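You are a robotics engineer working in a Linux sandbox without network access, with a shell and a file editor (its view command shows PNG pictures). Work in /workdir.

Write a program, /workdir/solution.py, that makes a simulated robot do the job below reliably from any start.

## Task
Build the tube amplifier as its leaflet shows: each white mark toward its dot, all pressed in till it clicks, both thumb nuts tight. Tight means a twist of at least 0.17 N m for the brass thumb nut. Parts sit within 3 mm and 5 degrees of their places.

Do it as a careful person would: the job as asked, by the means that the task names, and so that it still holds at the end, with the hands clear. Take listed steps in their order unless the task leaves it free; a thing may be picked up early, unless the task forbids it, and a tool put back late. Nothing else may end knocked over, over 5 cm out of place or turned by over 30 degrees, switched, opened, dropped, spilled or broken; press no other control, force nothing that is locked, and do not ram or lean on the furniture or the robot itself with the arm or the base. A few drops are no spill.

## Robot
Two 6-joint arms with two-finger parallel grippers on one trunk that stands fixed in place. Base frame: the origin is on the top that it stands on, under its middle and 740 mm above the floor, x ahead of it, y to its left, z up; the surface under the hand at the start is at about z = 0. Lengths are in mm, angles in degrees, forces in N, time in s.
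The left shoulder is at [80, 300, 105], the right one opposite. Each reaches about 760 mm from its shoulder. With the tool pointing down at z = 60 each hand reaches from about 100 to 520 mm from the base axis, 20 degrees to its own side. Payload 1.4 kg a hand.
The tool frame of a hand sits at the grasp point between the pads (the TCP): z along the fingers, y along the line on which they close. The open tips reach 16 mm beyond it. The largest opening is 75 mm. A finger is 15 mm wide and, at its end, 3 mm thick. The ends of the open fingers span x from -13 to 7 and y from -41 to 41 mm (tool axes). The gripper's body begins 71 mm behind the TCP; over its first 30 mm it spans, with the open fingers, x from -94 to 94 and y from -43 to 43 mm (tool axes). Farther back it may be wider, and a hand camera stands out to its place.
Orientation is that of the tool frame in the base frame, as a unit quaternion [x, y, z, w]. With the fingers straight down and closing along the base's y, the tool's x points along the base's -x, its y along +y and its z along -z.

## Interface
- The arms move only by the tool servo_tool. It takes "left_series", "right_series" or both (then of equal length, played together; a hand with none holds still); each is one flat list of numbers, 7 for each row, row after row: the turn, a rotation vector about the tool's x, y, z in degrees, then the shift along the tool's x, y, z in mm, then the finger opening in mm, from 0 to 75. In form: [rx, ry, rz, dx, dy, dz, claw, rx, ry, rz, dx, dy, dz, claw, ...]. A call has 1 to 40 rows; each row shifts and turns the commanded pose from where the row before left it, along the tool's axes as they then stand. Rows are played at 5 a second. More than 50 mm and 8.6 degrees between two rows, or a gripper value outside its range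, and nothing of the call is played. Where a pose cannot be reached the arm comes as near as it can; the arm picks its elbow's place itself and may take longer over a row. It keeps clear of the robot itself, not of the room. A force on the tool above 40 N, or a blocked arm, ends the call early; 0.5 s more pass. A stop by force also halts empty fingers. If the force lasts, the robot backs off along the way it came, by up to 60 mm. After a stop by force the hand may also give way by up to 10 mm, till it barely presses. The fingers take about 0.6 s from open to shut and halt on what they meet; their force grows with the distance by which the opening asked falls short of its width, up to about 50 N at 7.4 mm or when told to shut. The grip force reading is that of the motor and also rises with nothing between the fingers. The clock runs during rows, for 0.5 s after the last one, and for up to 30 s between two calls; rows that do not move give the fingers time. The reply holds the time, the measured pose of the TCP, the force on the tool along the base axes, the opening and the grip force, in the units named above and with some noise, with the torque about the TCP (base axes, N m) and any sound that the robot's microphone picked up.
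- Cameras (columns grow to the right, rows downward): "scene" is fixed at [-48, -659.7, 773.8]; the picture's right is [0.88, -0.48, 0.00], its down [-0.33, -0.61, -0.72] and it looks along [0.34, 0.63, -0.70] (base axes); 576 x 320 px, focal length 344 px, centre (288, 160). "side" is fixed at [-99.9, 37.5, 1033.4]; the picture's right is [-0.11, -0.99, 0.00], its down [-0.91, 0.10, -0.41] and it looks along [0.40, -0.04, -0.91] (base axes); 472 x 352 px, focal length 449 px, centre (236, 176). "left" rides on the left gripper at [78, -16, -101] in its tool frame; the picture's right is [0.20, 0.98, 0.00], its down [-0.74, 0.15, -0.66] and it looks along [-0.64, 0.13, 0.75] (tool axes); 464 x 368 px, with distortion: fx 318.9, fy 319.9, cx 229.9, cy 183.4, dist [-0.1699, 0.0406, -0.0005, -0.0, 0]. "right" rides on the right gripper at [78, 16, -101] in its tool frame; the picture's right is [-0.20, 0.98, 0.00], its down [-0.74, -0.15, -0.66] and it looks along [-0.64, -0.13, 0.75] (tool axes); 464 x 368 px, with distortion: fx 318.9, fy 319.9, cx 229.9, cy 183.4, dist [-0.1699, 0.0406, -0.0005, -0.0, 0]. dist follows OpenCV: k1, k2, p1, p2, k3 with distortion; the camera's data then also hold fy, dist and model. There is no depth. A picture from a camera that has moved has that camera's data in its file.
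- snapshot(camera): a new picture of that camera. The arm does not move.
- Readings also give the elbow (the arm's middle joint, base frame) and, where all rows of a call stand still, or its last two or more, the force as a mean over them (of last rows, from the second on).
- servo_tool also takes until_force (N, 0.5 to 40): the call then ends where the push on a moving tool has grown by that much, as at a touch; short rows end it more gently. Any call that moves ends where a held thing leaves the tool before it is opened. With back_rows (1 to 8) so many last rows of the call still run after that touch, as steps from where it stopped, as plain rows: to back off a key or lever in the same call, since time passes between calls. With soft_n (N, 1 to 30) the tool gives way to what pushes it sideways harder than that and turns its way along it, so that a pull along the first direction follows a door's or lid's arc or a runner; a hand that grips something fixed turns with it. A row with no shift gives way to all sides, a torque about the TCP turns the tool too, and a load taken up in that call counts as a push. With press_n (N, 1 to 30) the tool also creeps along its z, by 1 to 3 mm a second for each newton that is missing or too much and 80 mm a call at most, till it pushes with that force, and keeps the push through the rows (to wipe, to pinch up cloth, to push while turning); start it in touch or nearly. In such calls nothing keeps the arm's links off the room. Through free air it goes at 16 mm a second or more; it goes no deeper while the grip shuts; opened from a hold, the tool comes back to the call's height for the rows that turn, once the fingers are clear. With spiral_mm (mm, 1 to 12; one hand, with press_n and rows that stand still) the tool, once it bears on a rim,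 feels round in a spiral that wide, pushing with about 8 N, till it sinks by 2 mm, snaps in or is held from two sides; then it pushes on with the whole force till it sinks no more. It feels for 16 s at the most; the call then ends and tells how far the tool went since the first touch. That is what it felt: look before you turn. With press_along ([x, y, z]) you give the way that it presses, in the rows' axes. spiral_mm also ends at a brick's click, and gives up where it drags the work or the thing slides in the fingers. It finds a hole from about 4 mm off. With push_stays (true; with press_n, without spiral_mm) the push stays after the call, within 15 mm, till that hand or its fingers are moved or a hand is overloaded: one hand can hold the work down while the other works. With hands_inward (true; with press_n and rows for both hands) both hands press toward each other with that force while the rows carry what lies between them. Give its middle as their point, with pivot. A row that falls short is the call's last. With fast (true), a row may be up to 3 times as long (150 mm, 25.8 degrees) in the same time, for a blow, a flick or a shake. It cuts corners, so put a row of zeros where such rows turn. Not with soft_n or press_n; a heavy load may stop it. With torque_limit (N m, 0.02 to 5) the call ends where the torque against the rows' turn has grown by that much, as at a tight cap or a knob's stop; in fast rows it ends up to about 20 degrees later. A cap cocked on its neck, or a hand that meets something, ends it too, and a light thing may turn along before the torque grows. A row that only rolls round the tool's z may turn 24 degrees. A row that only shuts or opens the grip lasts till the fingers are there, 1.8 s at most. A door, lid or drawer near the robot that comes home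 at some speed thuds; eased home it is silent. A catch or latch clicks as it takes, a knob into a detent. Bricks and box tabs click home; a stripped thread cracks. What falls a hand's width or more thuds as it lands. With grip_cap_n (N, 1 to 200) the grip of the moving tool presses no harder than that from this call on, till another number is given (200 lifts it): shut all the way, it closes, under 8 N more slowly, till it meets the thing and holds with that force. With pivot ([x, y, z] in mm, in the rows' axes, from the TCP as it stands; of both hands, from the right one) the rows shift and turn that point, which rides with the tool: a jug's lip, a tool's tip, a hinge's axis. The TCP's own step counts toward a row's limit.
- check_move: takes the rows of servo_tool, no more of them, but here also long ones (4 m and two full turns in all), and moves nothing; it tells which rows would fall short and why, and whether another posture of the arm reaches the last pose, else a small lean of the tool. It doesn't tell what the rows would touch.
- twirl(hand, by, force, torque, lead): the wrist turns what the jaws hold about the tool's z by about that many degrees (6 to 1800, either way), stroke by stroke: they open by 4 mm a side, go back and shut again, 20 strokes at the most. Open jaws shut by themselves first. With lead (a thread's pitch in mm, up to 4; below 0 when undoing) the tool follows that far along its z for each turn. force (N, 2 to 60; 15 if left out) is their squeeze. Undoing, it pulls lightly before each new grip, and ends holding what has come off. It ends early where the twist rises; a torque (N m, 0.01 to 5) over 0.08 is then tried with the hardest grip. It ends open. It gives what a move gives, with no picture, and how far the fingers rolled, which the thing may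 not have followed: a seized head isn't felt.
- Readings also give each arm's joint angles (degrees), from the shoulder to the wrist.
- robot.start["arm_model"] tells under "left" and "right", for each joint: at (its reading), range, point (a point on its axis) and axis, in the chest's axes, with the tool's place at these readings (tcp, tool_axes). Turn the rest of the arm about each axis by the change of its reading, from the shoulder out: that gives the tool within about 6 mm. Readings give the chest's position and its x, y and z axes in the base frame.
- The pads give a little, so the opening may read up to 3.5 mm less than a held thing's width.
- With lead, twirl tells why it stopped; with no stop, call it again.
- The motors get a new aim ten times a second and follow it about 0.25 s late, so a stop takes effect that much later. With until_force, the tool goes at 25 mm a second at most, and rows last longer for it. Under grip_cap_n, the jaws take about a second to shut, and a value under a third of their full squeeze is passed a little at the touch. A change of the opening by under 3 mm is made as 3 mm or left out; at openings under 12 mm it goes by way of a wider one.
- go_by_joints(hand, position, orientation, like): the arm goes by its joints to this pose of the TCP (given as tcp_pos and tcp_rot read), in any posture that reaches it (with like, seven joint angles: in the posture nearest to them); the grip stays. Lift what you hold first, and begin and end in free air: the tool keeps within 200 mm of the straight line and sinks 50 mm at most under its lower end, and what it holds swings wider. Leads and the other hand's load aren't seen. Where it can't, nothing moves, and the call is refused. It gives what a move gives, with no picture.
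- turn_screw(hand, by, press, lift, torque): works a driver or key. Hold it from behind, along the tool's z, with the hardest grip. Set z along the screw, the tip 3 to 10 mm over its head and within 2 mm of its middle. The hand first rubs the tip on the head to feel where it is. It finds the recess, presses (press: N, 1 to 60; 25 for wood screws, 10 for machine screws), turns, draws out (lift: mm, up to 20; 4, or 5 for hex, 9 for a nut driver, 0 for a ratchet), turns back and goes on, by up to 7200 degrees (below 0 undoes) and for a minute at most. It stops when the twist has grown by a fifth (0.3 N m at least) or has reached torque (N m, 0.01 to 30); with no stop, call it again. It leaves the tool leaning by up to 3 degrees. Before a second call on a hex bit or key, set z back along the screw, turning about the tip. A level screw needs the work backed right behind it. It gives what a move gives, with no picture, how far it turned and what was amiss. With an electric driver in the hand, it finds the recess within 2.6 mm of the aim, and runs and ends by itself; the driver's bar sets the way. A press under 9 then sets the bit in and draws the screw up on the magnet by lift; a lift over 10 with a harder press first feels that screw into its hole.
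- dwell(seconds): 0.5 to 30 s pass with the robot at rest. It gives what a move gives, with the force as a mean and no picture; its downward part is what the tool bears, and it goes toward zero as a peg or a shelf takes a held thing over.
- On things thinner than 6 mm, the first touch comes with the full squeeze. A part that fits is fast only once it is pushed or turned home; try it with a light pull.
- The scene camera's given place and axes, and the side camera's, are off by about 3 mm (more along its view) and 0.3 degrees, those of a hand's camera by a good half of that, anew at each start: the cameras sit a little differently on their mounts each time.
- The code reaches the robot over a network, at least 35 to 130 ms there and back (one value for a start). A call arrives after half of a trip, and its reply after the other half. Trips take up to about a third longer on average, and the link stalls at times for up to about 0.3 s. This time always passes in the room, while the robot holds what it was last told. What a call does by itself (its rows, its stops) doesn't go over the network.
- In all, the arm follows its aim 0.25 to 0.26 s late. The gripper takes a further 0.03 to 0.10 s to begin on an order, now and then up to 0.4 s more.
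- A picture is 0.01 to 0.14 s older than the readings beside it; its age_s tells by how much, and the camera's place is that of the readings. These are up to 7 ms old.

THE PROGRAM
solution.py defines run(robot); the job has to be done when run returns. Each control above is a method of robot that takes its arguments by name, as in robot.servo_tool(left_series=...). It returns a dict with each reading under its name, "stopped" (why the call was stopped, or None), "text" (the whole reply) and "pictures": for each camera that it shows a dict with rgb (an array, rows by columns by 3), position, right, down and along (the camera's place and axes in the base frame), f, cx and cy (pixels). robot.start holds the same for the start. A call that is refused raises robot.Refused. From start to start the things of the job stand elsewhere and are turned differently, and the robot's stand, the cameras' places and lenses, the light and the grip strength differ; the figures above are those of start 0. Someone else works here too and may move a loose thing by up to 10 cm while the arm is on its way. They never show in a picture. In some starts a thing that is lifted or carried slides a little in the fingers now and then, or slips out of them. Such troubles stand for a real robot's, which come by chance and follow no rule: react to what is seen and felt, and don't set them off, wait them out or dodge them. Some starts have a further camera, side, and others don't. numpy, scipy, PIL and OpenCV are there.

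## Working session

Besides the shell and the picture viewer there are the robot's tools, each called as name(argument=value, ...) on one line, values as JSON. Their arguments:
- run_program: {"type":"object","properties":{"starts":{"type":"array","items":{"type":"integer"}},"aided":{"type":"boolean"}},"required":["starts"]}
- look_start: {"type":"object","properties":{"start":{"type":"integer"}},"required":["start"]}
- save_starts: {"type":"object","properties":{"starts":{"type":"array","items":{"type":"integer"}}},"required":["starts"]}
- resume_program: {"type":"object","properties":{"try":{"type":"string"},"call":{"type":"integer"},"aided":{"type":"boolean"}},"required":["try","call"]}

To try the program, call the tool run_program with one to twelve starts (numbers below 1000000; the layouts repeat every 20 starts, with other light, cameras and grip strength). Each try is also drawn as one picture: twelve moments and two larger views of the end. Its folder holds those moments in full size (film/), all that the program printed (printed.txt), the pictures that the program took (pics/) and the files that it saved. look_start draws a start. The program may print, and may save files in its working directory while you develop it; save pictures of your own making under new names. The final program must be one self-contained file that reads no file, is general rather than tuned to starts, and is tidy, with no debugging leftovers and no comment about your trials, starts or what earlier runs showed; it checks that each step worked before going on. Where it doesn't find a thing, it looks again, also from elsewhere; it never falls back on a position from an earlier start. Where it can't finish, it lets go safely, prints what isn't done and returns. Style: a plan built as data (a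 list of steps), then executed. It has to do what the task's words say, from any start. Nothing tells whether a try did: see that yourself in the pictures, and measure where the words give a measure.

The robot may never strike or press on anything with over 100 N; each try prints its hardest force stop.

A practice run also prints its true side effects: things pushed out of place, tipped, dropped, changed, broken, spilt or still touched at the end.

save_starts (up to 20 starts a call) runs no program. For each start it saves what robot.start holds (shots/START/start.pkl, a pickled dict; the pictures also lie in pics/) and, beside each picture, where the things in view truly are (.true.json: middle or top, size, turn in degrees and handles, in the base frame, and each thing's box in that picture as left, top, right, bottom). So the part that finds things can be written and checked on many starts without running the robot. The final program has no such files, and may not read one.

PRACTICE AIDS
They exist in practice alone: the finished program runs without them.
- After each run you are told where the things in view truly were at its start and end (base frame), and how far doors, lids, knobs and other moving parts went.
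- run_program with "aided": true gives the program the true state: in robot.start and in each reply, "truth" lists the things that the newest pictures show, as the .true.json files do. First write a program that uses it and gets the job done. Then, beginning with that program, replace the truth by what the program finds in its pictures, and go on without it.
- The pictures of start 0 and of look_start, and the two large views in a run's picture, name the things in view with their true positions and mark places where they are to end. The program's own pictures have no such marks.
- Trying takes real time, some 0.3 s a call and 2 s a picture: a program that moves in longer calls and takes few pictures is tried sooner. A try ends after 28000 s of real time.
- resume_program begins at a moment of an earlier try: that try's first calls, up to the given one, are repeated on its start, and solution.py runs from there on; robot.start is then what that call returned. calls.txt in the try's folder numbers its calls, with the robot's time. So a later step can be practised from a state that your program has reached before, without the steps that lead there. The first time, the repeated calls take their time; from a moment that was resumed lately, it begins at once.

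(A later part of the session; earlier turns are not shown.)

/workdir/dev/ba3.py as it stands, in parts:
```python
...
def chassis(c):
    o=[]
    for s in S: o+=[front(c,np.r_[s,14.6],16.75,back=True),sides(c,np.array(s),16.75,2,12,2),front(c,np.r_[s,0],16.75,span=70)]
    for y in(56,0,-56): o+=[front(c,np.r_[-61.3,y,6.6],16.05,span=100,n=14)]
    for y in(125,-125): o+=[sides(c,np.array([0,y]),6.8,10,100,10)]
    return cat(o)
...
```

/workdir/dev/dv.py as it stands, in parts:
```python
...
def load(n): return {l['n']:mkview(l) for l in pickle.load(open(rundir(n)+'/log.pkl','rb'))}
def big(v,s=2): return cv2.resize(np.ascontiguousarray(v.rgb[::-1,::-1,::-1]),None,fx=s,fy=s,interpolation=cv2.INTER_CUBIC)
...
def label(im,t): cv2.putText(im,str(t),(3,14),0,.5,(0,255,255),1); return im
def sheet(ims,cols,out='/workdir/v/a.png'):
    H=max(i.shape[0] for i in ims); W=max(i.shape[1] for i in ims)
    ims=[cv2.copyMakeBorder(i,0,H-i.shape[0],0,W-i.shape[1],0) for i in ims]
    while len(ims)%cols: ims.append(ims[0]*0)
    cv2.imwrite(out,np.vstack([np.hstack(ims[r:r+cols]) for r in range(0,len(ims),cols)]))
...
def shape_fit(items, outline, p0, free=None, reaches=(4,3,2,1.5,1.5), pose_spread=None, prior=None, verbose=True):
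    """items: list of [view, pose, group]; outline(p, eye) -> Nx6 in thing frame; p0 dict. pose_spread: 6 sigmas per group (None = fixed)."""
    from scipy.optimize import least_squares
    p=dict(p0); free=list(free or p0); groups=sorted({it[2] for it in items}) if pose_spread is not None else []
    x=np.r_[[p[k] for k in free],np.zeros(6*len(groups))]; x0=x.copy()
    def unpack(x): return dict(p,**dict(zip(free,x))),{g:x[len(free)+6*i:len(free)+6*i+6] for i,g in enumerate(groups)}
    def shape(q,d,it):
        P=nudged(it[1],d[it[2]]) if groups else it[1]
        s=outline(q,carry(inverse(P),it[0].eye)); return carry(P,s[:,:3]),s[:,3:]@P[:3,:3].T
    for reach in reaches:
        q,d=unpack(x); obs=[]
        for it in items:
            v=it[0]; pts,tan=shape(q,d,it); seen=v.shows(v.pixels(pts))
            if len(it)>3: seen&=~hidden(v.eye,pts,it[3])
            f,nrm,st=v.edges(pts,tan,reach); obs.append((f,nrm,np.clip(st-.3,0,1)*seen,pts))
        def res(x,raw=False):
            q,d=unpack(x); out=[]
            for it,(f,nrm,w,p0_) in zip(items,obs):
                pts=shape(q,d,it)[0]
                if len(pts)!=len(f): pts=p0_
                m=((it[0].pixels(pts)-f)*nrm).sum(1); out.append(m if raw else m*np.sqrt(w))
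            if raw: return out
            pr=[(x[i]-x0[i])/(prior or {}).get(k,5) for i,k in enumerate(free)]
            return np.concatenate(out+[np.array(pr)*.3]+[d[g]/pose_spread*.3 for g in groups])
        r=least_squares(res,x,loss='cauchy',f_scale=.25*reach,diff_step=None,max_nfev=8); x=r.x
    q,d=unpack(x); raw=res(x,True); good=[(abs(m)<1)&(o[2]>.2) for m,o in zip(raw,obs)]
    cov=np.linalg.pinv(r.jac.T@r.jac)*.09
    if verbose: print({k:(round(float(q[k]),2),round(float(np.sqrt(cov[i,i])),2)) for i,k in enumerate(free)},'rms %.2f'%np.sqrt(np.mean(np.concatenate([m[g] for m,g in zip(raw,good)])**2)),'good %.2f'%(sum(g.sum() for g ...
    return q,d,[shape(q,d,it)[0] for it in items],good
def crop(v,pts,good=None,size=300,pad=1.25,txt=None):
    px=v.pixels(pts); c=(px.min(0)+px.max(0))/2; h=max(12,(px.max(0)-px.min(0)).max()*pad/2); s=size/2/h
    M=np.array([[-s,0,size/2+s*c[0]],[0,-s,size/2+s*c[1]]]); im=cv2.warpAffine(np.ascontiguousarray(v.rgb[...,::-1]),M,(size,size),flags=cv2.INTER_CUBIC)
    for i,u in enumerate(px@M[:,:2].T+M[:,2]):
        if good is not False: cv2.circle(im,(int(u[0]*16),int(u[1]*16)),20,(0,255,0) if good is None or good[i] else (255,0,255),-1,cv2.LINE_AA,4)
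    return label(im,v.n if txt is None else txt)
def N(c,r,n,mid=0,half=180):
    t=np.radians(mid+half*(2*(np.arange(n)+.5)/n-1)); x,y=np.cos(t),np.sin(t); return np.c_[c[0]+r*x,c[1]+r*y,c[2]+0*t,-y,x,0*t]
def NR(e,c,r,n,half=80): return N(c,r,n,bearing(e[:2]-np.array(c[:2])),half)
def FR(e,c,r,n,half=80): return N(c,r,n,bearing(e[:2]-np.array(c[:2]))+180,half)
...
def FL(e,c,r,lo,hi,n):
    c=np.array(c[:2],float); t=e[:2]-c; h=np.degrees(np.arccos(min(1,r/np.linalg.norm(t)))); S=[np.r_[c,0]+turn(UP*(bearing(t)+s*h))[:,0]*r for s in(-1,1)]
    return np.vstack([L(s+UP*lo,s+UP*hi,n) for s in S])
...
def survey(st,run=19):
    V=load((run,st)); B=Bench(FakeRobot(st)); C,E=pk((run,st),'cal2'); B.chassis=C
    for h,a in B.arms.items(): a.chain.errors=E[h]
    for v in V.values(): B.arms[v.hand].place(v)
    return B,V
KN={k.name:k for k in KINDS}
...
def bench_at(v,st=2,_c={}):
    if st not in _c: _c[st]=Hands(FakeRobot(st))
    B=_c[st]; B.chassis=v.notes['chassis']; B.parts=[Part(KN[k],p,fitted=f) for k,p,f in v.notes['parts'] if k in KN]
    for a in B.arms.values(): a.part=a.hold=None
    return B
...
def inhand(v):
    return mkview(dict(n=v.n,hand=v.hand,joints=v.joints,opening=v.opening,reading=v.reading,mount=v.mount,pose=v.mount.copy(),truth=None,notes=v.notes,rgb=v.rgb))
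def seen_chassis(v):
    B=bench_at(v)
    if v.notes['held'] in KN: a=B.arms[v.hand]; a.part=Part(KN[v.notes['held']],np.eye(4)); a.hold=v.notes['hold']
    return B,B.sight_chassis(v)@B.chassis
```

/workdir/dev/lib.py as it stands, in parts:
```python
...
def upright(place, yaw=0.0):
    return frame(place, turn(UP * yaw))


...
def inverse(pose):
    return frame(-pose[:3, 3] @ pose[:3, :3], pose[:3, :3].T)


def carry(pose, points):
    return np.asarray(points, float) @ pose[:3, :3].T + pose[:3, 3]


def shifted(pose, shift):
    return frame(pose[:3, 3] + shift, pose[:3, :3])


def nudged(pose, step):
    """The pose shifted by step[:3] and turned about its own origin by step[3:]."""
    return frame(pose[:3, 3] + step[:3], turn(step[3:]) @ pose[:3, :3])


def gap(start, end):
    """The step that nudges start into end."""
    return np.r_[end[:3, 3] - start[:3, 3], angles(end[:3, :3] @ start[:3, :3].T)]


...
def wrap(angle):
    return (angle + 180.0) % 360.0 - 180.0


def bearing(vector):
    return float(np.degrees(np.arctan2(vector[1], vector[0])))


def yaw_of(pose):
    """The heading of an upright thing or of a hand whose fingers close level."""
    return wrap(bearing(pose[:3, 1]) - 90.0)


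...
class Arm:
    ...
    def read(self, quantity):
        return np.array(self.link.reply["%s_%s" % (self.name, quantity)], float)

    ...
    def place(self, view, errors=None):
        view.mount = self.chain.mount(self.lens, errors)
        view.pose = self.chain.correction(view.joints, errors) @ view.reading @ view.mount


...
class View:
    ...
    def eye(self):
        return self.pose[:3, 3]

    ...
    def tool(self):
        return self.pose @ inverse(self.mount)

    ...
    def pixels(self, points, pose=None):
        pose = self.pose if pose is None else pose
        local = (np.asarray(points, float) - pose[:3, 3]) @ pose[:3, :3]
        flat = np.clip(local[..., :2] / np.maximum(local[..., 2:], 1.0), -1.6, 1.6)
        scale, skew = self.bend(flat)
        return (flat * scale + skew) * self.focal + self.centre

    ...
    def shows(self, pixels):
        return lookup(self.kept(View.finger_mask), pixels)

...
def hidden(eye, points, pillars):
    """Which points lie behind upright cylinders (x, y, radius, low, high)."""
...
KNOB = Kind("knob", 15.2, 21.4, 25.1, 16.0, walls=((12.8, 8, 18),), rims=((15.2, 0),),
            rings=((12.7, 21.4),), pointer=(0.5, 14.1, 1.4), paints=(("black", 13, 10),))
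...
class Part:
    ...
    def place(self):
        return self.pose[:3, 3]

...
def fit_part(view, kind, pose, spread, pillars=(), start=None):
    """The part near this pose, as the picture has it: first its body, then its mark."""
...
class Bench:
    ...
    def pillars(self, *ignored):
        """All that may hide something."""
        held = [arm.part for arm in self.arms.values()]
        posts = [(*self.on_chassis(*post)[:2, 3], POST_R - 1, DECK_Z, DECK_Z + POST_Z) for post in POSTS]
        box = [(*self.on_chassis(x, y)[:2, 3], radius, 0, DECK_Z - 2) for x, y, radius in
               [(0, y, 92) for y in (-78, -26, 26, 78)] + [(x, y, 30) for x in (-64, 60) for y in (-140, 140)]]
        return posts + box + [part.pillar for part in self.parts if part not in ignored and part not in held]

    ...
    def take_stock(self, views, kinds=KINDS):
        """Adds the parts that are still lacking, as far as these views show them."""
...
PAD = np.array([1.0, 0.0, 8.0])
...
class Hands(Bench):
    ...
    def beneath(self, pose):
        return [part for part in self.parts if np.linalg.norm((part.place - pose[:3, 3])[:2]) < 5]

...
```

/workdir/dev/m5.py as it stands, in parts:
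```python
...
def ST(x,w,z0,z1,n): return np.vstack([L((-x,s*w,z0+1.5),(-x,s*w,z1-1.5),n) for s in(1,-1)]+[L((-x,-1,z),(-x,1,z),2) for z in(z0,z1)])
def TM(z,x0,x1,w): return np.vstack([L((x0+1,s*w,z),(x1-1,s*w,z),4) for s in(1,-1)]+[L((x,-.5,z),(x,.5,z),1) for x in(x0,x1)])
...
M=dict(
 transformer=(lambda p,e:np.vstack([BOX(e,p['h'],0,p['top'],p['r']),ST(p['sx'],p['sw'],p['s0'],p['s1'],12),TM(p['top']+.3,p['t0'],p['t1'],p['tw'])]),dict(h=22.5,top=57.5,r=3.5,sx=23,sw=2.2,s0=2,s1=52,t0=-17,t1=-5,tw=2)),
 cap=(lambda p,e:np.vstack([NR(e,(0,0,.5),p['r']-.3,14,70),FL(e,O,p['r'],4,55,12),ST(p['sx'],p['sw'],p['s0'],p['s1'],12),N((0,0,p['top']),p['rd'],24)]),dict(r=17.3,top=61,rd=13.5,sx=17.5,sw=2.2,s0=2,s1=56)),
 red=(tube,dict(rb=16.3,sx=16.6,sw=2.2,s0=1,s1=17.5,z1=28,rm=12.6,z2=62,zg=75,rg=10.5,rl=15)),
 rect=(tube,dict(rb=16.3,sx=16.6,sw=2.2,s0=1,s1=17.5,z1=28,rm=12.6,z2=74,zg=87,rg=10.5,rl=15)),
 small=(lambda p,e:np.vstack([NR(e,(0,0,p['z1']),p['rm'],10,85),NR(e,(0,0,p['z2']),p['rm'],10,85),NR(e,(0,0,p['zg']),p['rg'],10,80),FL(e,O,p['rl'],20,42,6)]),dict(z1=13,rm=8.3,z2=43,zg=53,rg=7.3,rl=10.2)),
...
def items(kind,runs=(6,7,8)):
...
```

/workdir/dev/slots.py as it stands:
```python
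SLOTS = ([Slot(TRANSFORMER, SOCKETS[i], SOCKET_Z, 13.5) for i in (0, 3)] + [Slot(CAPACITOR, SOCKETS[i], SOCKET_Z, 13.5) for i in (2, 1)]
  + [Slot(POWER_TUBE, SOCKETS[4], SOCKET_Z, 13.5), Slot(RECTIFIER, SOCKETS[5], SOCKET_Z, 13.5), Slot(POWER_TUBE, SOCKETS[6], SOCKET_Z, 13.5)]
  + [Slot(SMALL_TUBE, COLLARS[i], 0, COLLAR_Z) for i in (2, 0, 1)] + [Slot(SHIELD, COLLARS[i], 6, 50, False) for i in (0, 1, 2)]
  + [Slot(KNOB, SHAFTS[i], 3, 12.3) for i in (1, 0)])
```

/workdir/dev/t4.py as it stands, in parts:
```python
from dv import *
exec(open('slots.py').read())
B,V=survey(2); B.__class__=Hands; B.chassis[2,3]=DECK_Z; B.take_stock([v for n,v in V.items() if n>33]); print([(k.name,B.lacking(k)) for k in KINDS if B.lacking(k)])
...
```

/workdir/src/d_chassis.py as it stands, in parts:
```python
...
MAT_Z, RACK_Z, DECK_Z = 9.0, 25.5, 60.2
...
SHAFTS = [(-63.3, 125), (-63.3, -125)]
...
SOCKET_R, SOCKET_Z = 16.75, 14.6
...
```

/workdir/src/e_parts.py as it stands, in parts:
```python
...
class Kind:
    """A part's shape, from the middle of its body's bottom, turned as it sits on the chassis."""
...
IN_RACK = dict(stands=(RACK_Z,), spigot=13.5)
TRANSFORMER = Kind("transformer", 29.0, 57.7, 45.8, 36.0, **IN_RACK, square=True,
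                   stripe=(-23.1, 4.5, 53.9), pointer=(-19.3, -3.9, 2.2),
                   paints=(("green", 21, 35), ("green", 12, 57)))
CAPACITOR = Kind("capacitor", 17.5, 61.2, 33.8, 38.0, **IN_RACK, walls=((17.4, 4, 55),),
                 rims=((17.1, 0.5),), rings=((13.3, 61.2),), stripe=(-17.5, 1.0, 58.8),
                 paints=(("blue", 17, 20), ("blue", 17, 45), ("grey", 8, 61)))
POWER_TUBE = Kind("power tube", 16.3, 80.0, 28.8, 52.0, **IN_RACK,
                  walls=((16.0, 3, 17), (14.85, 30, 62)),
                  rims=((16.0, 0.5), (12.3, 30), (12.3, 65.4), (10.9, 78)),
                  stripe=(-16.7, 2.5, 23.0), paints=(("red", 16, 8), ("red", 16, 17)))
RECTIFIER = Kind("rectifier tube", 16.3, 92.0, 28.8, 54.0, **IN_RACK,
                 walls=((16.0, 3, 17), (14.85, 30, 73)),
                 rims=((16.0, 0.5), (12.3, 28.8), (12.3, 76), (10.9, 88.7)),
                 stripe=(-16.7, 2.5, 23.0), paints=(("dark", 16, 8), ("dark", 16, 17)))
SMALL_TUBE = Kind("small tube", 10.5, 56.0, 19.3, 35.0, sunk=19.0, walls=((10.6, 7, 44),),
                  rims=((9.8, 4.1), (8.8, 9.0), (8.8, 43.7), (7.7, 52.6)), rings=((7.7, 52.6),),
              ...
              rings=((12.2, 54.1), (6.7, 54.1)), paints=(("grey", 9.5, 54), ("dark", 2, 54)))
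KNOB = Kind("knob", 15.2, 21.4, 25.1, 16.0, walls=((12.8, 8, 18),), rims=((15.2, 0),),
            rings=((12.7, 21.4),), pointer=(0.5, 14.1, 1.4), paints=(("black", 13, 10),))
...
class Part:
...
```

View /workdir/v/a.png

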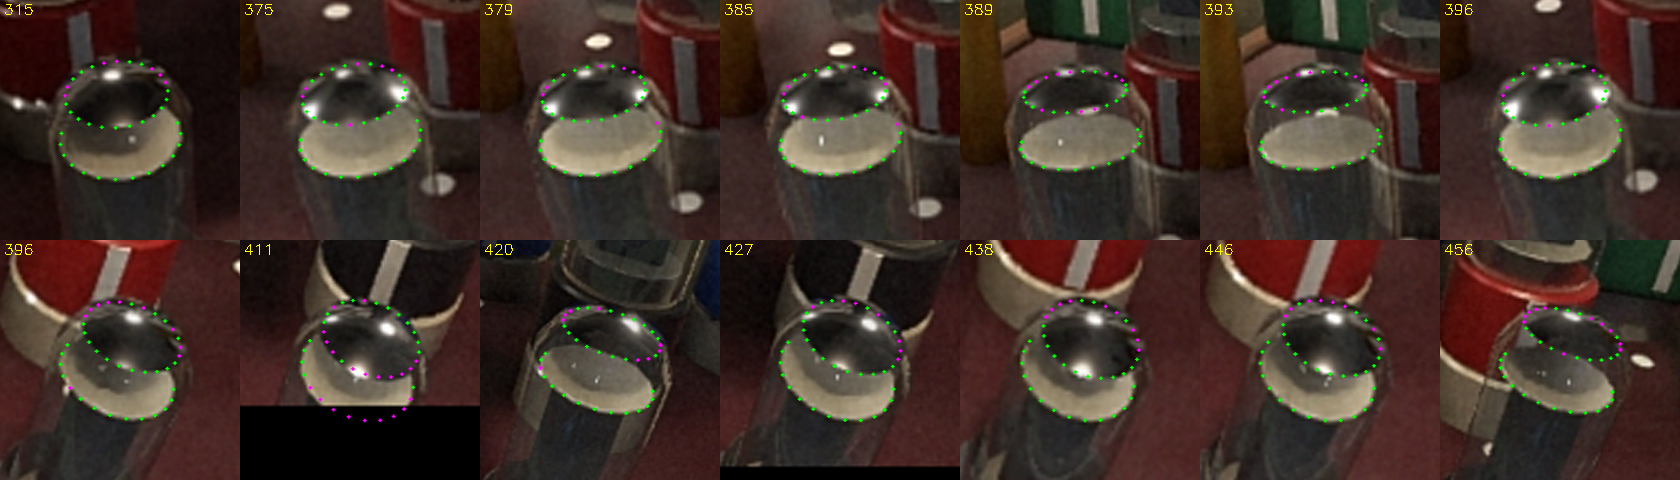

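```bash
/workdir/p <<'E'
cut('src/e_parts.py','SMALL_TUBE = Kind','KNOB = Kind','''SMALL_TUBE = Kind("small tube", 10.5, 56.0, 19.3, 36.0, sunk=19.0, walls=((10.55, 9, 45),),
                  rims=((9.55, 6.8), (8.7, 11.5), (8.75, 45.6), (7.35, 53.8)), rings=((7.35, 53.8),),
                  paints=(("slate", 3, 34),))
SHIELD = Kind("shield", 13.9, 53.2, 26.9, 33.0, walls=((13.75, 4, 48),), rims=((14.05, 0.3),),
              rings=((12.07, 53.2), (6.73, 53.2)), paints=(("grey", 9.5, 53), ("dark", 2, 53)))
''')
from m5 import M
exec(open('slots.py').read())
VV=[v for r in (21,22) for v in load(r).values() if not(r==21 and v.n>286)][::2]
CC=[seen_chassis(v) for v in VV]; PL=[]
for v in VV:
    B,C=seen_chassis(v); PL.append((C,np.allclose(C,B.chassis),list(B.parts),B.pillars()[:-len(B.parts)+bool(0)] if 0 else None))
ims=[]
for key,kind,p in (('transformer',TRANSFORMER,dict(h=22.6,top=57.7,r=3.4,sx=23.1,sw=2.2,s0=4.5,s1=53.9,t0=-19.3,t1=-3.9,tw=2.2)),('cap',CAPACITOR,dict(r=17.4,top=61.2,rd=13.3,sx=17.5,sw=2.2,s0=1,s1=58.8)),('red',POWER_TUBE,dict(rb=16,sx=16.7,sw=2.2,s0=2.5,s1=23,z1=30,rm=12.3,z2=65.4,zg=78,rg=10.9,rl=14.85)),('rect',RECTIFIER,dict(rb=16,sx=16.7,sw=2.2,s0=2.5,s1=23,z1=28.8,rm=12.3,z2=76,zg=88.7,rg=10.9,rl=14.85))):
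    I=[]
    for v,(C,bad,parts,_) in zip(VV,PL):
        if bad: continue
        B=bench_at(v)
        for s in SLOTS:
            if s.kind is not kind: continue
            P=C@upright([*s.place,SOCKET_Z]); ps=[q for q in B.beneath(P) if q.fitted]
            if not ps: continue
            pil=B.pillars(ps[0])+([Part(KN[v.notes['held']],v.tool@v.notes['hold']).pillar] if v.notes['held'] else [])
            pts=carry(P,np.vstack([N((0,0,z),kind.radius*.8,8) for z in(5,kind.height/2,kind.height)])[:,:3])
            if (v.shows(v.pixels(pts))&~hidden(v.eye,pts,pil)).mean()>.7 and np.linalg.norm(v.eye-P[:3,3])<330 and abs(wrap(bearing(carry(inverse(P),v.eye))-180))<55: I.append([v,P,s.place,pil])
    I=I[::max(1,len(I)//24)]; print(key,len(I)); f=M[key][0]
    for r in range(2):
        p,d,P,G=shape_fit(I,f,p,reaches=(4,3,2),pose_spread=np.array([.03,.03,.003,.03,.03,2]),verbose=r)
        for it in I: it[1]=nudged(it[1],d[it[2]]*[0,0,0,0,0,1])
    print(d)
    o=np.argsort([np.linalg.norm(it[0].eye-it[1][:3,3]) for it in I])[:6]
    row=[crop(I[k][0],P[k],G[k],280,1.2) for k in o]; ims+=row+[row[0]*0]*(6-len(row))
sheet(ims,6)
E
```

```text
transformer 18
{'h': (23.38, 0.03), 'top': (58.79, 0.03), 'r': (5.49, 0.08), 'sx': (23.48, 0.04), 'sw': (2.15, 0.01), 's0': (5.39, 0.07), 's1': (54.97, 0.06), 't0': (-19.53, 0.09), 't1': (-4.08, 0.09), 'tw': (2.1, 0.02)} rms 0.36 good 0.85
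{(60, -115): array([ 0.35,  0.07, -0.  , -0.04, -0.21, -0.12]), (60, 115): array([ 0.4 , -0.15,  0.  , -0.01, -0.2 ,  0.28])}
cap 25
{'r': (17.34, 0.02), 'top': (62.25, 0.03), 'rd': (13.35, 0.03), 'sx': (18.33, 0.06), 'sw': (2.12, 0.01), 's0': (0.97, 0.07), 's1': (61.34, 0.07)} rms 0.39 good 0.74
{(60, -40): array([ 1.  , -0.44,  0.73, -0.52, -1.92, -0.27]), (60, 40): array([ 2.66,  0.73,  0.  ,  0.38, -1.75,  0.46])}
red 13
{'rb': (16.14, 0.04), 'sx': (16.85, 0.07), 'sw': (2.15, 0.02), 's0': (-1.07, 0.14), 's1': (22.59, 0.09), 'z1': (29.27, 0.05), 'rm': (12.26, 0.03), 'z2': (64.55, 0.05), 'zg': (77.1, 0.05), 'rg': (11.05, 0.05), 'rl': (14.92, 0.02)} rms 0.32 good 0.78
{(0, -65): array([ 0.65, -0.03,  0.  , -0.09, -0.66, -0.21]), (0, 65): array([ 0.51,  0.13,  0.  ,  0.11, -0.48,  0.39])}
rect 13
{'rb': (15.96, 0.03), 'sx': (16.75, 0.09), 'sw': (2.13, 0.02), 's0': (1.02, 0.09), 's1': (22.69, 0.12), 'z1': (29.34, 0.04), 'rm': (12.25, 0.03), 'z2': (76.46, 0.04), 'zg': (89.0, 0.04), 'rg': (11.08, 0.06), 'rl': (14.95, 0.02)} rms 0.31 good 0.81
{(0, 0): array([ 0.43, -0.05,  0.  , -0.  , -0.47, -0.01])}
```

View /workdir/v/a.png

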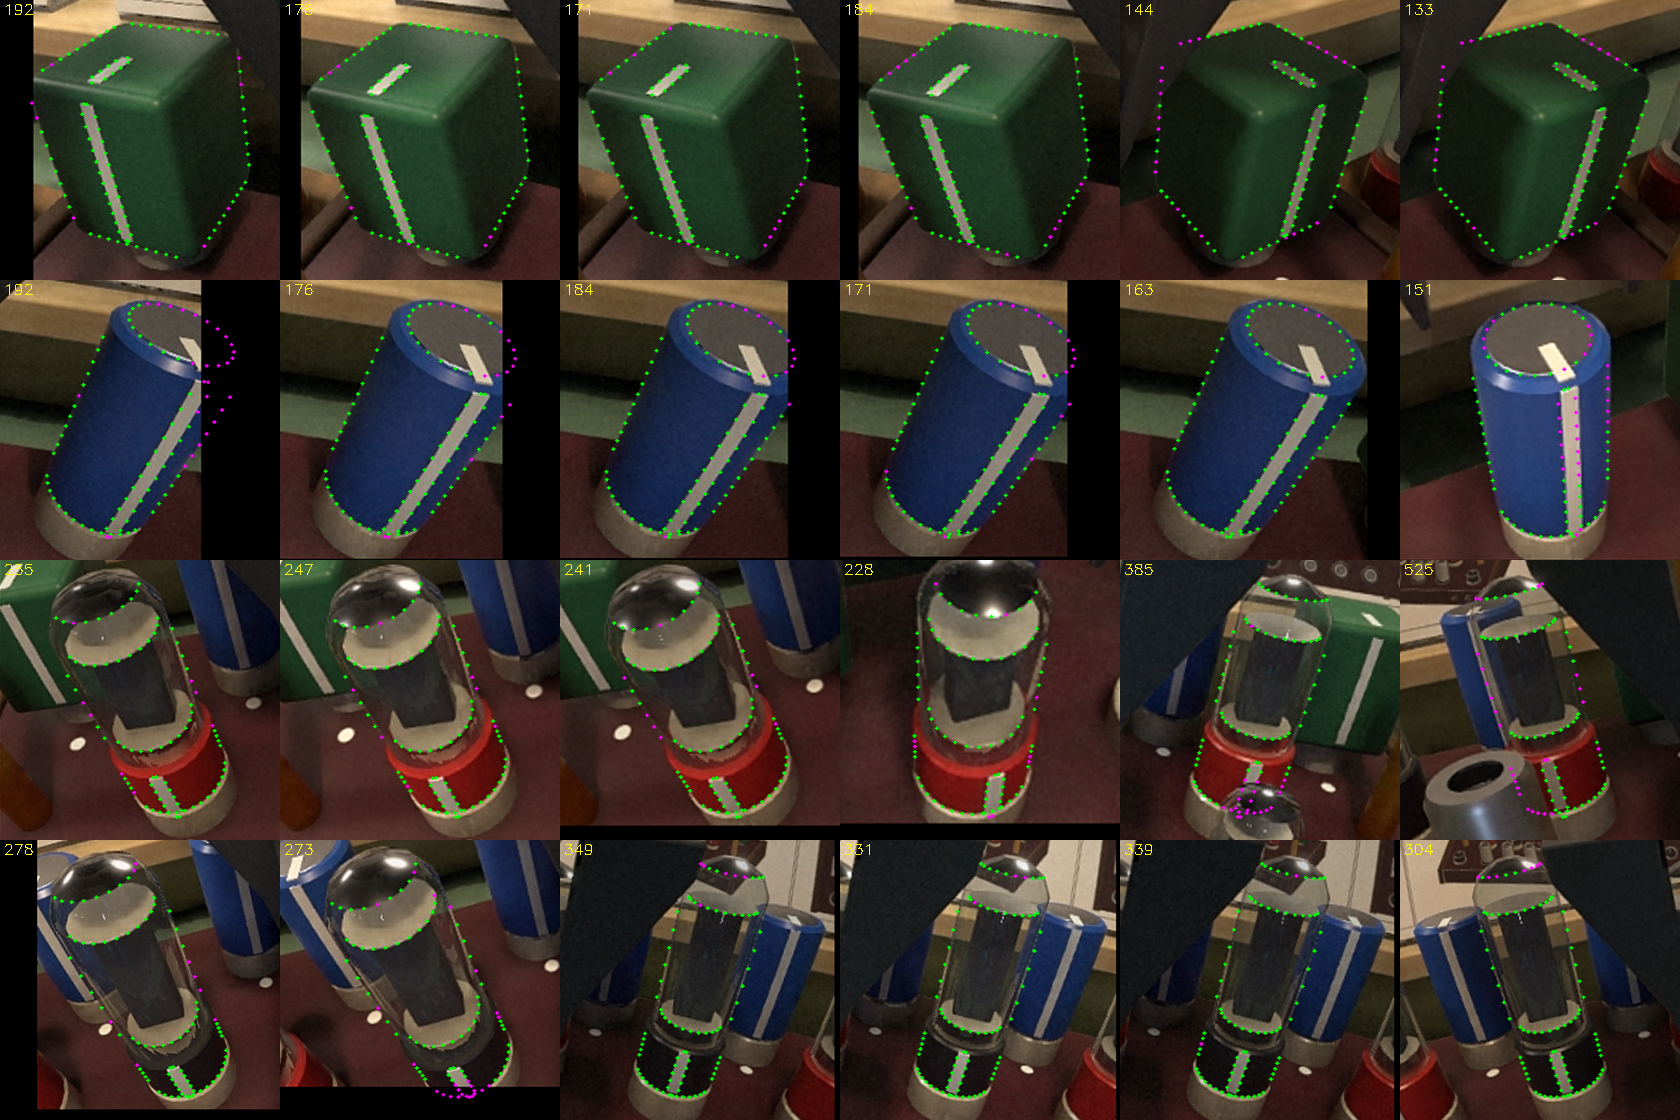

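```bash
/workdir/p <<'E'
from m5 import M,ST,TM,O
exec(open('slots.py').read())
VV=[v for r in (21,22) for v in load(r).values() if not(r==21 and v.n>286)]
def seated(kind,z,VV,cap=30,far=330):
    I=[]
    for v in VV:
        B=bench_at(v); C=None
        for s in SLOTS:
            if s.kind is not kind: continue
            P=B.chassis@upright([*s.place,z]); ps=[q for q in B.beneath(P) if q.fitted and q.kind is kind]
            if not ps: continue
            pil=B.pillars(ps[0])+([Part(KN[v.notes['held']],v.tool@v.notes['hold']).pillar] if v.notes['held'] else [])
            pts=carry(P,np.vstack([N((0,0,z_),kind.radius*.8,8) for z_ in(5,kind.height/2,kind.height)])[:,:3])
            if (v.shows(v.pixels(pts))&~hidden(v.eye,pts,pil)).mean()>.7 and np.linalg.norm(v.eye-P[:3,3])<far and abs(wrap(bearing(carry(inverse(P),v.eye))-180))<55:
                B,C=seen_chassis(v)
                if not np.allclose(C,B.chassis): I.append([v,C@upright([*s.place,z]),s.place,pil])
    return I[::max(1,len(I)//cap)]
I=seated(CAPACITOR,SOCKET_Z,VV)
def f(p,e): return np.vstack([NR(e,(0,0,p['z0']),p['r0'],14,70),FL(e,O,p['r'],4,55,12),ST(p['sx'],p['sw'],p['s0'],p['s1'],12),N((0,0,p['top']),p['rd'],24),TM(p['top']+.3,p['t0'],p['t1'],p['tw'])])
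p=dict(z0=0,r0=16.5,r=17.4,top=61.5,rd=13.3,sx=17.8,sw=2.2,s0=1,s1=60,t0=-15,t1=-3,tw=2.1)
for r in range(3):
    p,d,P,G=shape_fit(I,f,p,reaches=(4,3,2),pose_spread=np.array([.001,.001,.001,.001,.001,2]))
    for it in I: it[1]=nudged(it[1],d[it[2]]*[0,0,0,0,0,1])
print(d)
ims=[crop(I[k][0],P[k],G[k],300,1.2) for k in range(0,len(I),len(I)//6)][:6]
V=load(22)
for n in (516,523,525,529,534,537,544,547,550):
    v=V[n]; im=big(v,2); ims.append(label(cv2.resize(im[200:700,214:714],(300,300)),n))
sheet(ims,6)
E
```

```text
{'z0': (-6.5, 1.24), 'r0': (16.15, 0.04), 'r': (17.37, 0.01), 'top': (55.32, 1.24), 'rd': (14.68, 0.03), 'sx': (18.39, 0.03), 'sw': (2.12, 0.01), 's0': (-5.53, 1.23), 's1': (53.4, 1.23), 't0': (-17.84, 0.08), 't1': (-4.11, 0.1), 'tw': (2.11, 0.01)} rms 0.36 good 0.75
{'z0': (-10.78, 0.17), 'r0': (14.19, 0.12), 'r': (17.34, 0.01), 'top': (56.49, 0.02), 'rd': (12.86, 0.04), 'sx': (18.4, 0.04), 'sw': (2.12, 0.01), 's0': (-5.86, 0.23), 's1': (55.88, 0.28), 't0': (-16.47, 0.09), 't1': (-4.97, 0.1), 'tw': (0.77, 0.03)} rms 0.40 good 0.47
{'z0': (-11.48, 0.18), 'r0': (13.91, 0.13), 'r': (17.33, 0.01), 'top': (56.79, 0.02), 'rd': (12.07, 0.04), 'sx': (18.47, 0.04), 'sw': (2.12, 0.01), 's0': (-5.75, 0.24), 's1': (59.07, 0.1), 't0': (-16.41, 0.08), 't1': (-5.52, 0.11), 'tw': (0.25, 0.03)} rms 0.40 good 0.48
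{(60, -40): array([-0.  , -0.  , -0.  ,  0.  , -0.  , -0.08]), (60, 40): array([-0. ,  0. ,  0. , -0. ,  0. ,  0.1])}
```

View /workdir/v/a.png

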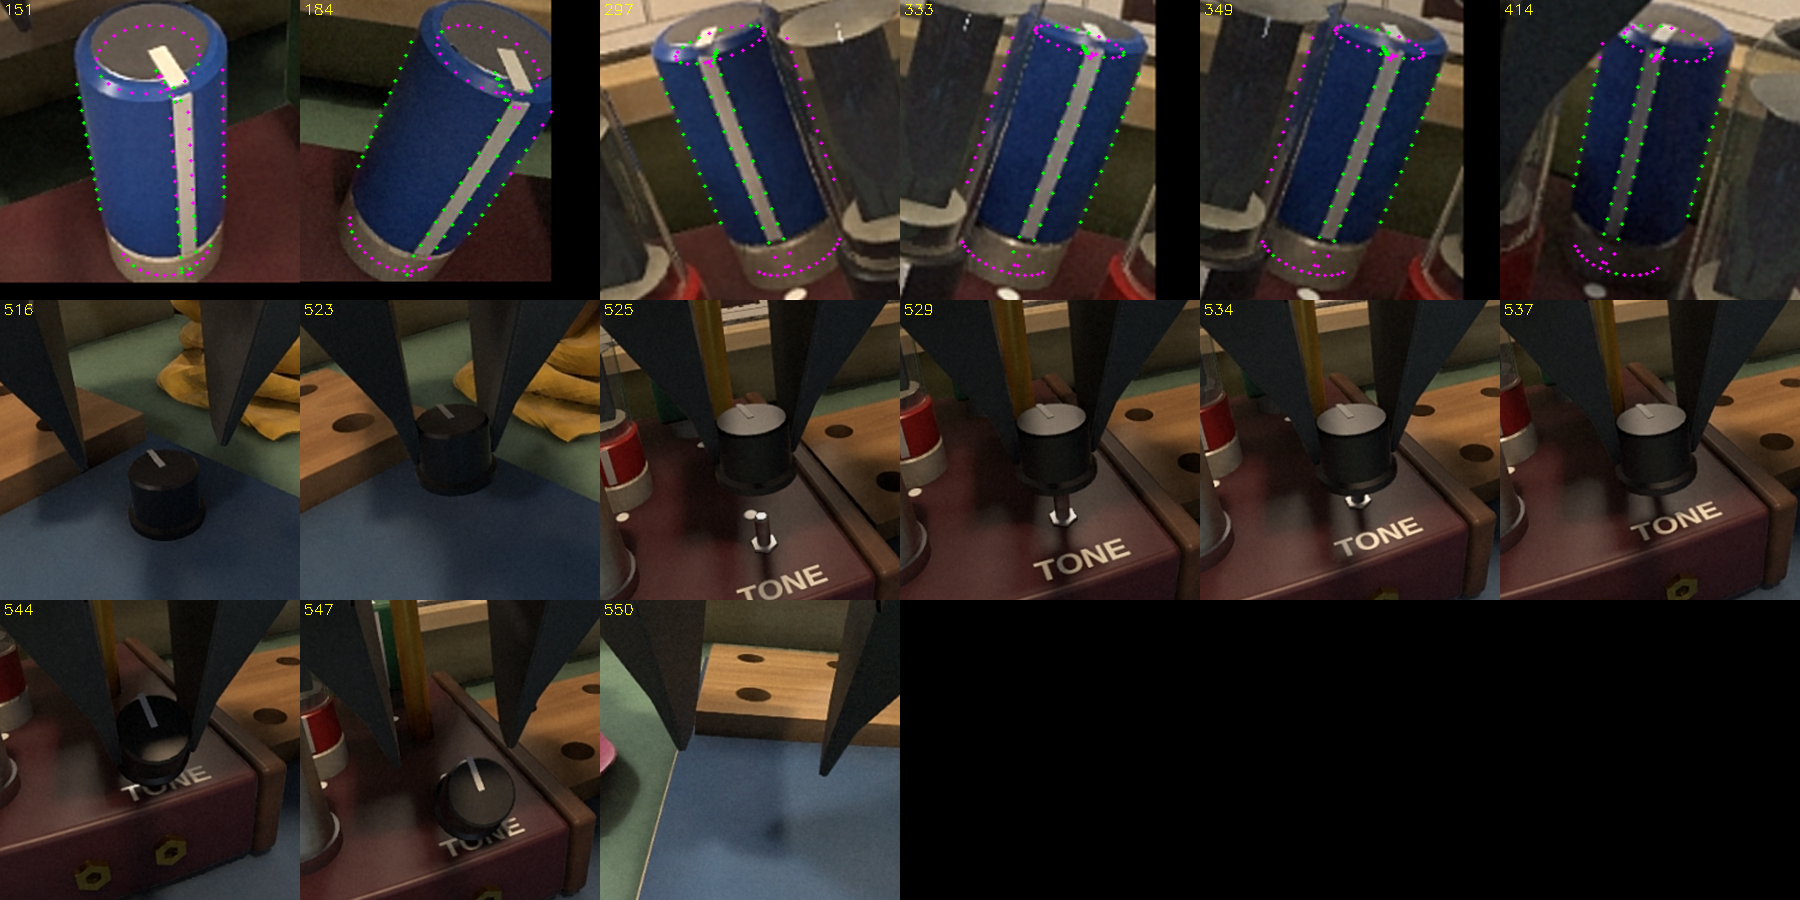

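```bash
/workdir/p <<'E'
sub('dev/dv.py','''m=((it[0].pixels(pts)-f)*nrm).sum(1); out.append(m if raw else m*np.sqrt(w))''','''m=((it[0].pixels(pts)-f)*nrm).sum(1); c=.25*reach; out.append(m if raw else np.sign(m)*c*np.sqrt(np.log1p((m/c)**2)*w))''')
sub('dev/dv.py',"r=least_squares(res,x,loss='cauchy',f_scale=.25*reach,diff_step=None,max_nfev=8)","r=least_squares(res,x,x_scale='jac',max_nfev=12)")
open('dv.py','a').write('''
def seated(kind,z,VV,SLOTS,cap=30,far=330):
    I=[]
    for v in VV:
        B=bench_at(v); C=None
        for s in SLOTS:
            if s.kind is not kind: continue
            P=B.chassis@upright([*s.place,z]); ps=[q for q in B.beneath(P) if q.fitted and q.kind is kind]
            if not ps: continue
            pil=B.pillars(ps[0])+([Part(KN[v.notes['held']],v.tool@v.notes['hold']).pillar] if v.notes['held'] else [])
            pts=carry(P,np.vstack([N((0,0,z_),kind.radius*.8,8) for z_ in(5,kind.height/2,kind.height)])[:,:3])
            if (v.shows(v.pixels(pts))&~hidden(v.eye,pts,pil)).mean()>.7 and np.linalg.norm(v.eye-P[:3,3])<far and abs(wrap(bearing(carry(inverse(P),v.eye))-180))<55:
                B,C=seen_chassis(v)
                if not np.allclose(C,B.chassis): I.append([v,C@upright([*s.place,z]),s.place,pil])
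    return I[::max(1,len(I)//cap)]
def zoom(v,c,h=45,size=360,gain=1):
    u=v.pixels(c); s=size/2/h; M=np.array([[-s,0,size/2+s*u[0]],[0,-s,size/2+s*u[1]]]); im=cv2.warpAffine(np.ascontiguousarray(v.rgb[...,::-1]),M,(size,size),flags=cv2.INTER_CUBIC)
    return label((255*(im/255.)**(1/gain)).astype(np.uint8),v.n)
''')
E
/workdir/p <<'E'
from m5 import M,ST,TM,O
exec(open('slots.py').read())
VV=[v for r in (21,22) for v in load(r).values() if not(r==21 and v.n>286)]
I=seated(CAPACITOR,SOCKET_Z,VV,SLOTS)
def f(p,e): return np.vstack([NR(e,(0,0,p['z0']),p['r0'],14,70),FL(e,O,p['r'],4,55,12),ST(p['sx'],p['sw'],p['s0'],p['s1'],12),N((0,0,p['top']),p['rd'],24),TM(p['top']+.3,p['t0'],p['t1'],p['tw'])])
p=dict(z0=0,r0=16.5,r=17.4,top=61.5,rd=13.3,sx=17.8,sw=2.2,s0=1,s1=60,t0=-15,t1=-3,tw=2.1)
for r in range(2):
    p,d,P,G=shape_fit(I,f,p,reaches=(4,3,2),pose_spread=np.array([.001,.001,.001,.001,.001,2]))
    for it in I: it[1]=nudged(it[1],d[it[2]]*[0,0,0,0,0,1])
ims=[crop(I[k][0],P[k],G[k],360,1.2) for k in range(0,len(I),len(I)//5)][:5]
V=load(22)
for n in (514,516,523,525,529,534,537,544,547):
    v=V[n]; c=carry(v.tool,PAD+[3,0,5]) if v.notes['held'] else [p_ for k,p_,f_ in v.notes['parts'] if k=='knob' and p_[1,3]<0][0][:3,3]+[-10*(n==547),0,10]
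    ims.append(zoom(v,c,55,360,2))
ims.append(zoom(V[525],carry(V[525].notes['chassis'],[*SHAFTS[1],8]),25,360,1.6))
sheet(ims,5)
E
```

```text
{'z0': (0.94, 0.03), 'r0': (16.2, 0.03), 'r': (17.33, 0.01), 'top': (62.8, 0.01), 'rd': (14.8, 0.02), 'sx': (18.3, 0.03), 'sw': (2.12, 0.01), 's0': (1.79, 0.04), 's1': (60.76, 0.03), 't0': (-17.98, 0.07), 't1': (-4.3, 0.07), 'tw': (2.1, 0.01)} rms 0.36 good 0.75
{'z0': (0.94, 0.03), 'r0': (16.2, 0.03), 'r': (17.34, 0.01), 'top': (62.76, 0.01), 'rd': (15.05, 0.02), 'sx': (18.27, 0.03), 'sw': (2.12, 0.01), 's0': (1.77, 0.04), 's1': (60.75, 0.03), 't0': (-17.92, 0.07), 't1': (-4.21, 0.08), 'tw': (2.11, 0.01)} rms 0.37 good 0.75
```

View /workdir/v/a.png

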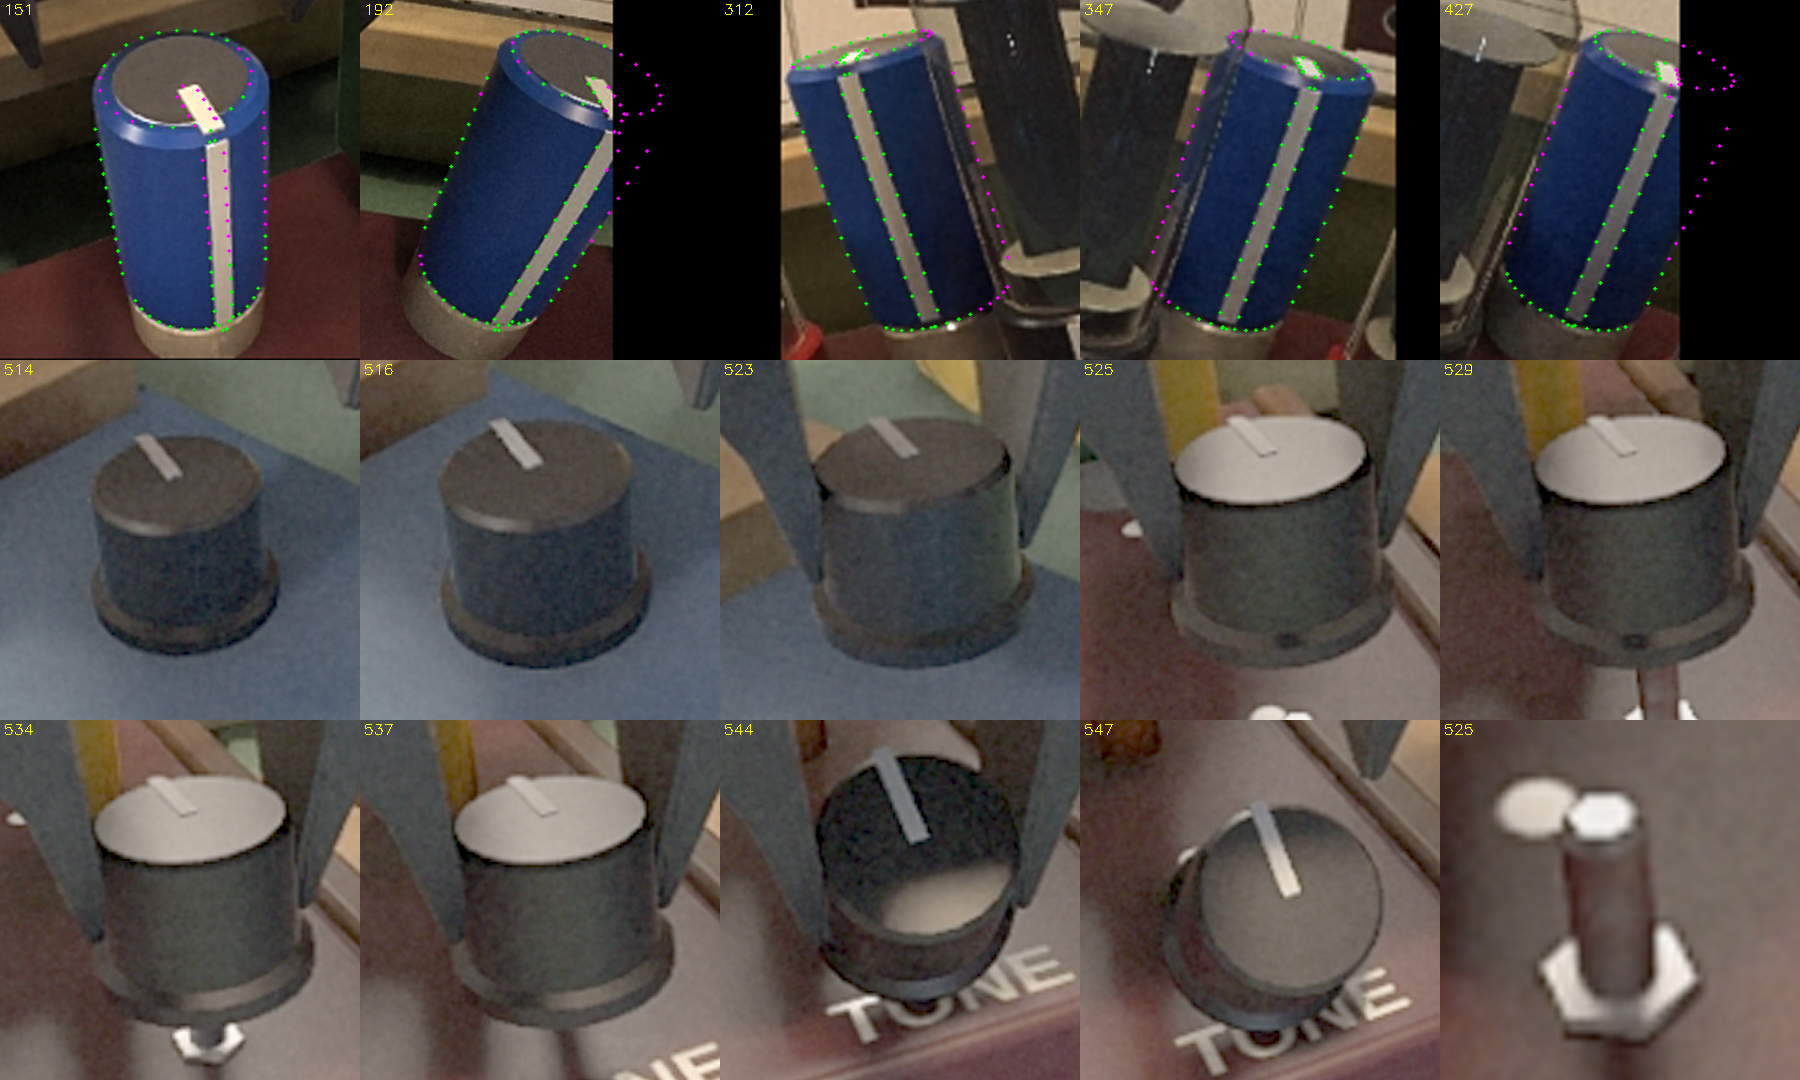

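```bash
/workdir/p <<'E'
from m5 import M,ST,TM,O
exec(open('slots.py').read())
VV=[v for r in (21,22) for v in load(r).values() if not(r==21 and v.n>286)]
I=seated(CAPACITOR,SOCKET_Z,VV,SLOTS)
def f(p,e): return np.vstack([NR(e,(0,0,p['zd']),p['rd'],16,120),FR(e,(0,0,p['zf']),p['rf'],16,80)])
p=dict(zd=62.4,rd=13.4,zf=61.5,rf=16)
p,d,P,G=shape_fit(I,f,p,reaches=(2,1.5,1.5))
ims=[crop(I[k][0],P[k],G[k],300,1.6) for k in range(0,len(I),len(I)//6)][:6]
V=load(22); I=[]
for n in (514,516):
    v=V[n]; P0=[p_ for k,p_,f_ in V[516].notes['parts'] if k=='knob' and p_[1,3]<0][0]; I.append([v,upright([*P0[:2,3],MAT_Z],yaw_of(P0)),'s'])
for st in (1,2,3,5,9):
    B,W=survey(st); B.take_stock([v for n,v in W.items() if n>32],[KNOB])
    for i,part in enumerate(B.parts):
        for n,v in W.items():
            pts=carry(part.pose,N((0,0,10),15,8)[:,:3])
            if v.shows(v.pixels(pts)).all() and np.linalg.norm(v.eye-part.place)<270:
                q=fit_part(v,KNOB,part.pose,[4,4,1,.3,.3,6])
                if q.merit>.7: I.append([v,upright([*q.place[:2],MAT_Z],yaw_of(q.pose)),'%d-%d-%d'%(st,i,n)])
for n in (523,525,529,534): I.append([inhand(V[n]),V[523].notes['hold']@np.eye(4),'h'])
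for it in I[-4:]: it[1]=shifted(it[1],[0,-2.3,0])
print(len(I))
def f(p,e): return np.vstack([NR(e,(0,0,0),p['rs'],14,80),FL(e,O,p['r'],8,18,4),N((0,0,p['top']),p['rt'],24),TM(p['zp'],p['t0'],p['t1'],p['tw'])])
p=dict(rs=14.5,r=13,top=21.5,rt=12.2,t0=1.5,t1=13.5,tw=1.2,zp=22)
for r in range(3):
    p,d,P,G=shape_fit(I,f,p,reaches=(4,3,2),pose_spread=np.array([1.5,1.5,.5,.3,.3,3]))
    for it in I: it[1]=nudged(it[1],d[it[2]]*[1,1,it[2]=='h',it[2]=='h',it[2]=='h',1])
print(d['h'],d['s'],gap(V[523].notes['hold'],I[-1][1]),gap(I[-1][1],V[534].notes['hold']))
ims+=[crop(I[k][0],P[k],G[k],300,1.4) for k in list(range(8))+[-4,-3,-2,-1]]
sheet(ims,6)
E
```

```text
{'zd': (61.96, 0.02), 'rd': (13.05, 0.02), 'zf': (62.44, 0.02), 'rf': (15.53, 0.05)} rms 0.41 good 0.64
6
{'rs': (15.46, 0.09), 'r': (12.64, 0.06), 'top': (20.08, 0.1), 'rt': (12.58, 0.06), 't0': (0.42, 0.25), 't1': (13.42, 0.3), 'tw': (1.16, 0.03), 'zp': (20.69, 0.15)} rms 0.37 good 0.74
{'rs': (15.49, 0.09), 'r': (12.71, 0.06), 'top': (20.24, 0.1), 'rt': (12.65, 0.06), 't0': (0.24, 0.26), 't1': (13.33, 0.29), 'tw': (1.17, 0.03), 'zp': (20.9, 0.15)} rms 0.37 good 0.75
{'rs': (15.56, 0.09), 'r': (12.76, 0.06), 'top': (20.29, 0.1), 'rt': (12.69, 0.06), 't0': (0.25, 0.24), 't1': (13.35, 0.29), 'tw': (1.19, 0.03), 'zp': (21.0, 0.15)} rms 0.37 good 0.75
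[-0.34 -0.06  0.52 -0.12 -0.   -0.18] [ 0.27 -0.21  0.74 -0.8  -0.76  0.1 ] [-2.24 -3.11  2.48 -0.56  0.03 -1.65] [-3.7  -0.23  6.31  0.49 -0.92  1.65]Traceback (most recent call last):
  File "<string>", line 1, in <module>
    from dv import *; from sub import *; exec(sys.stdin.read())
                                         ~~~~^^^^^^^^^^^^^^^^^^
  File "<string>", line 29, in <module>
IndexError: list index out of range
```

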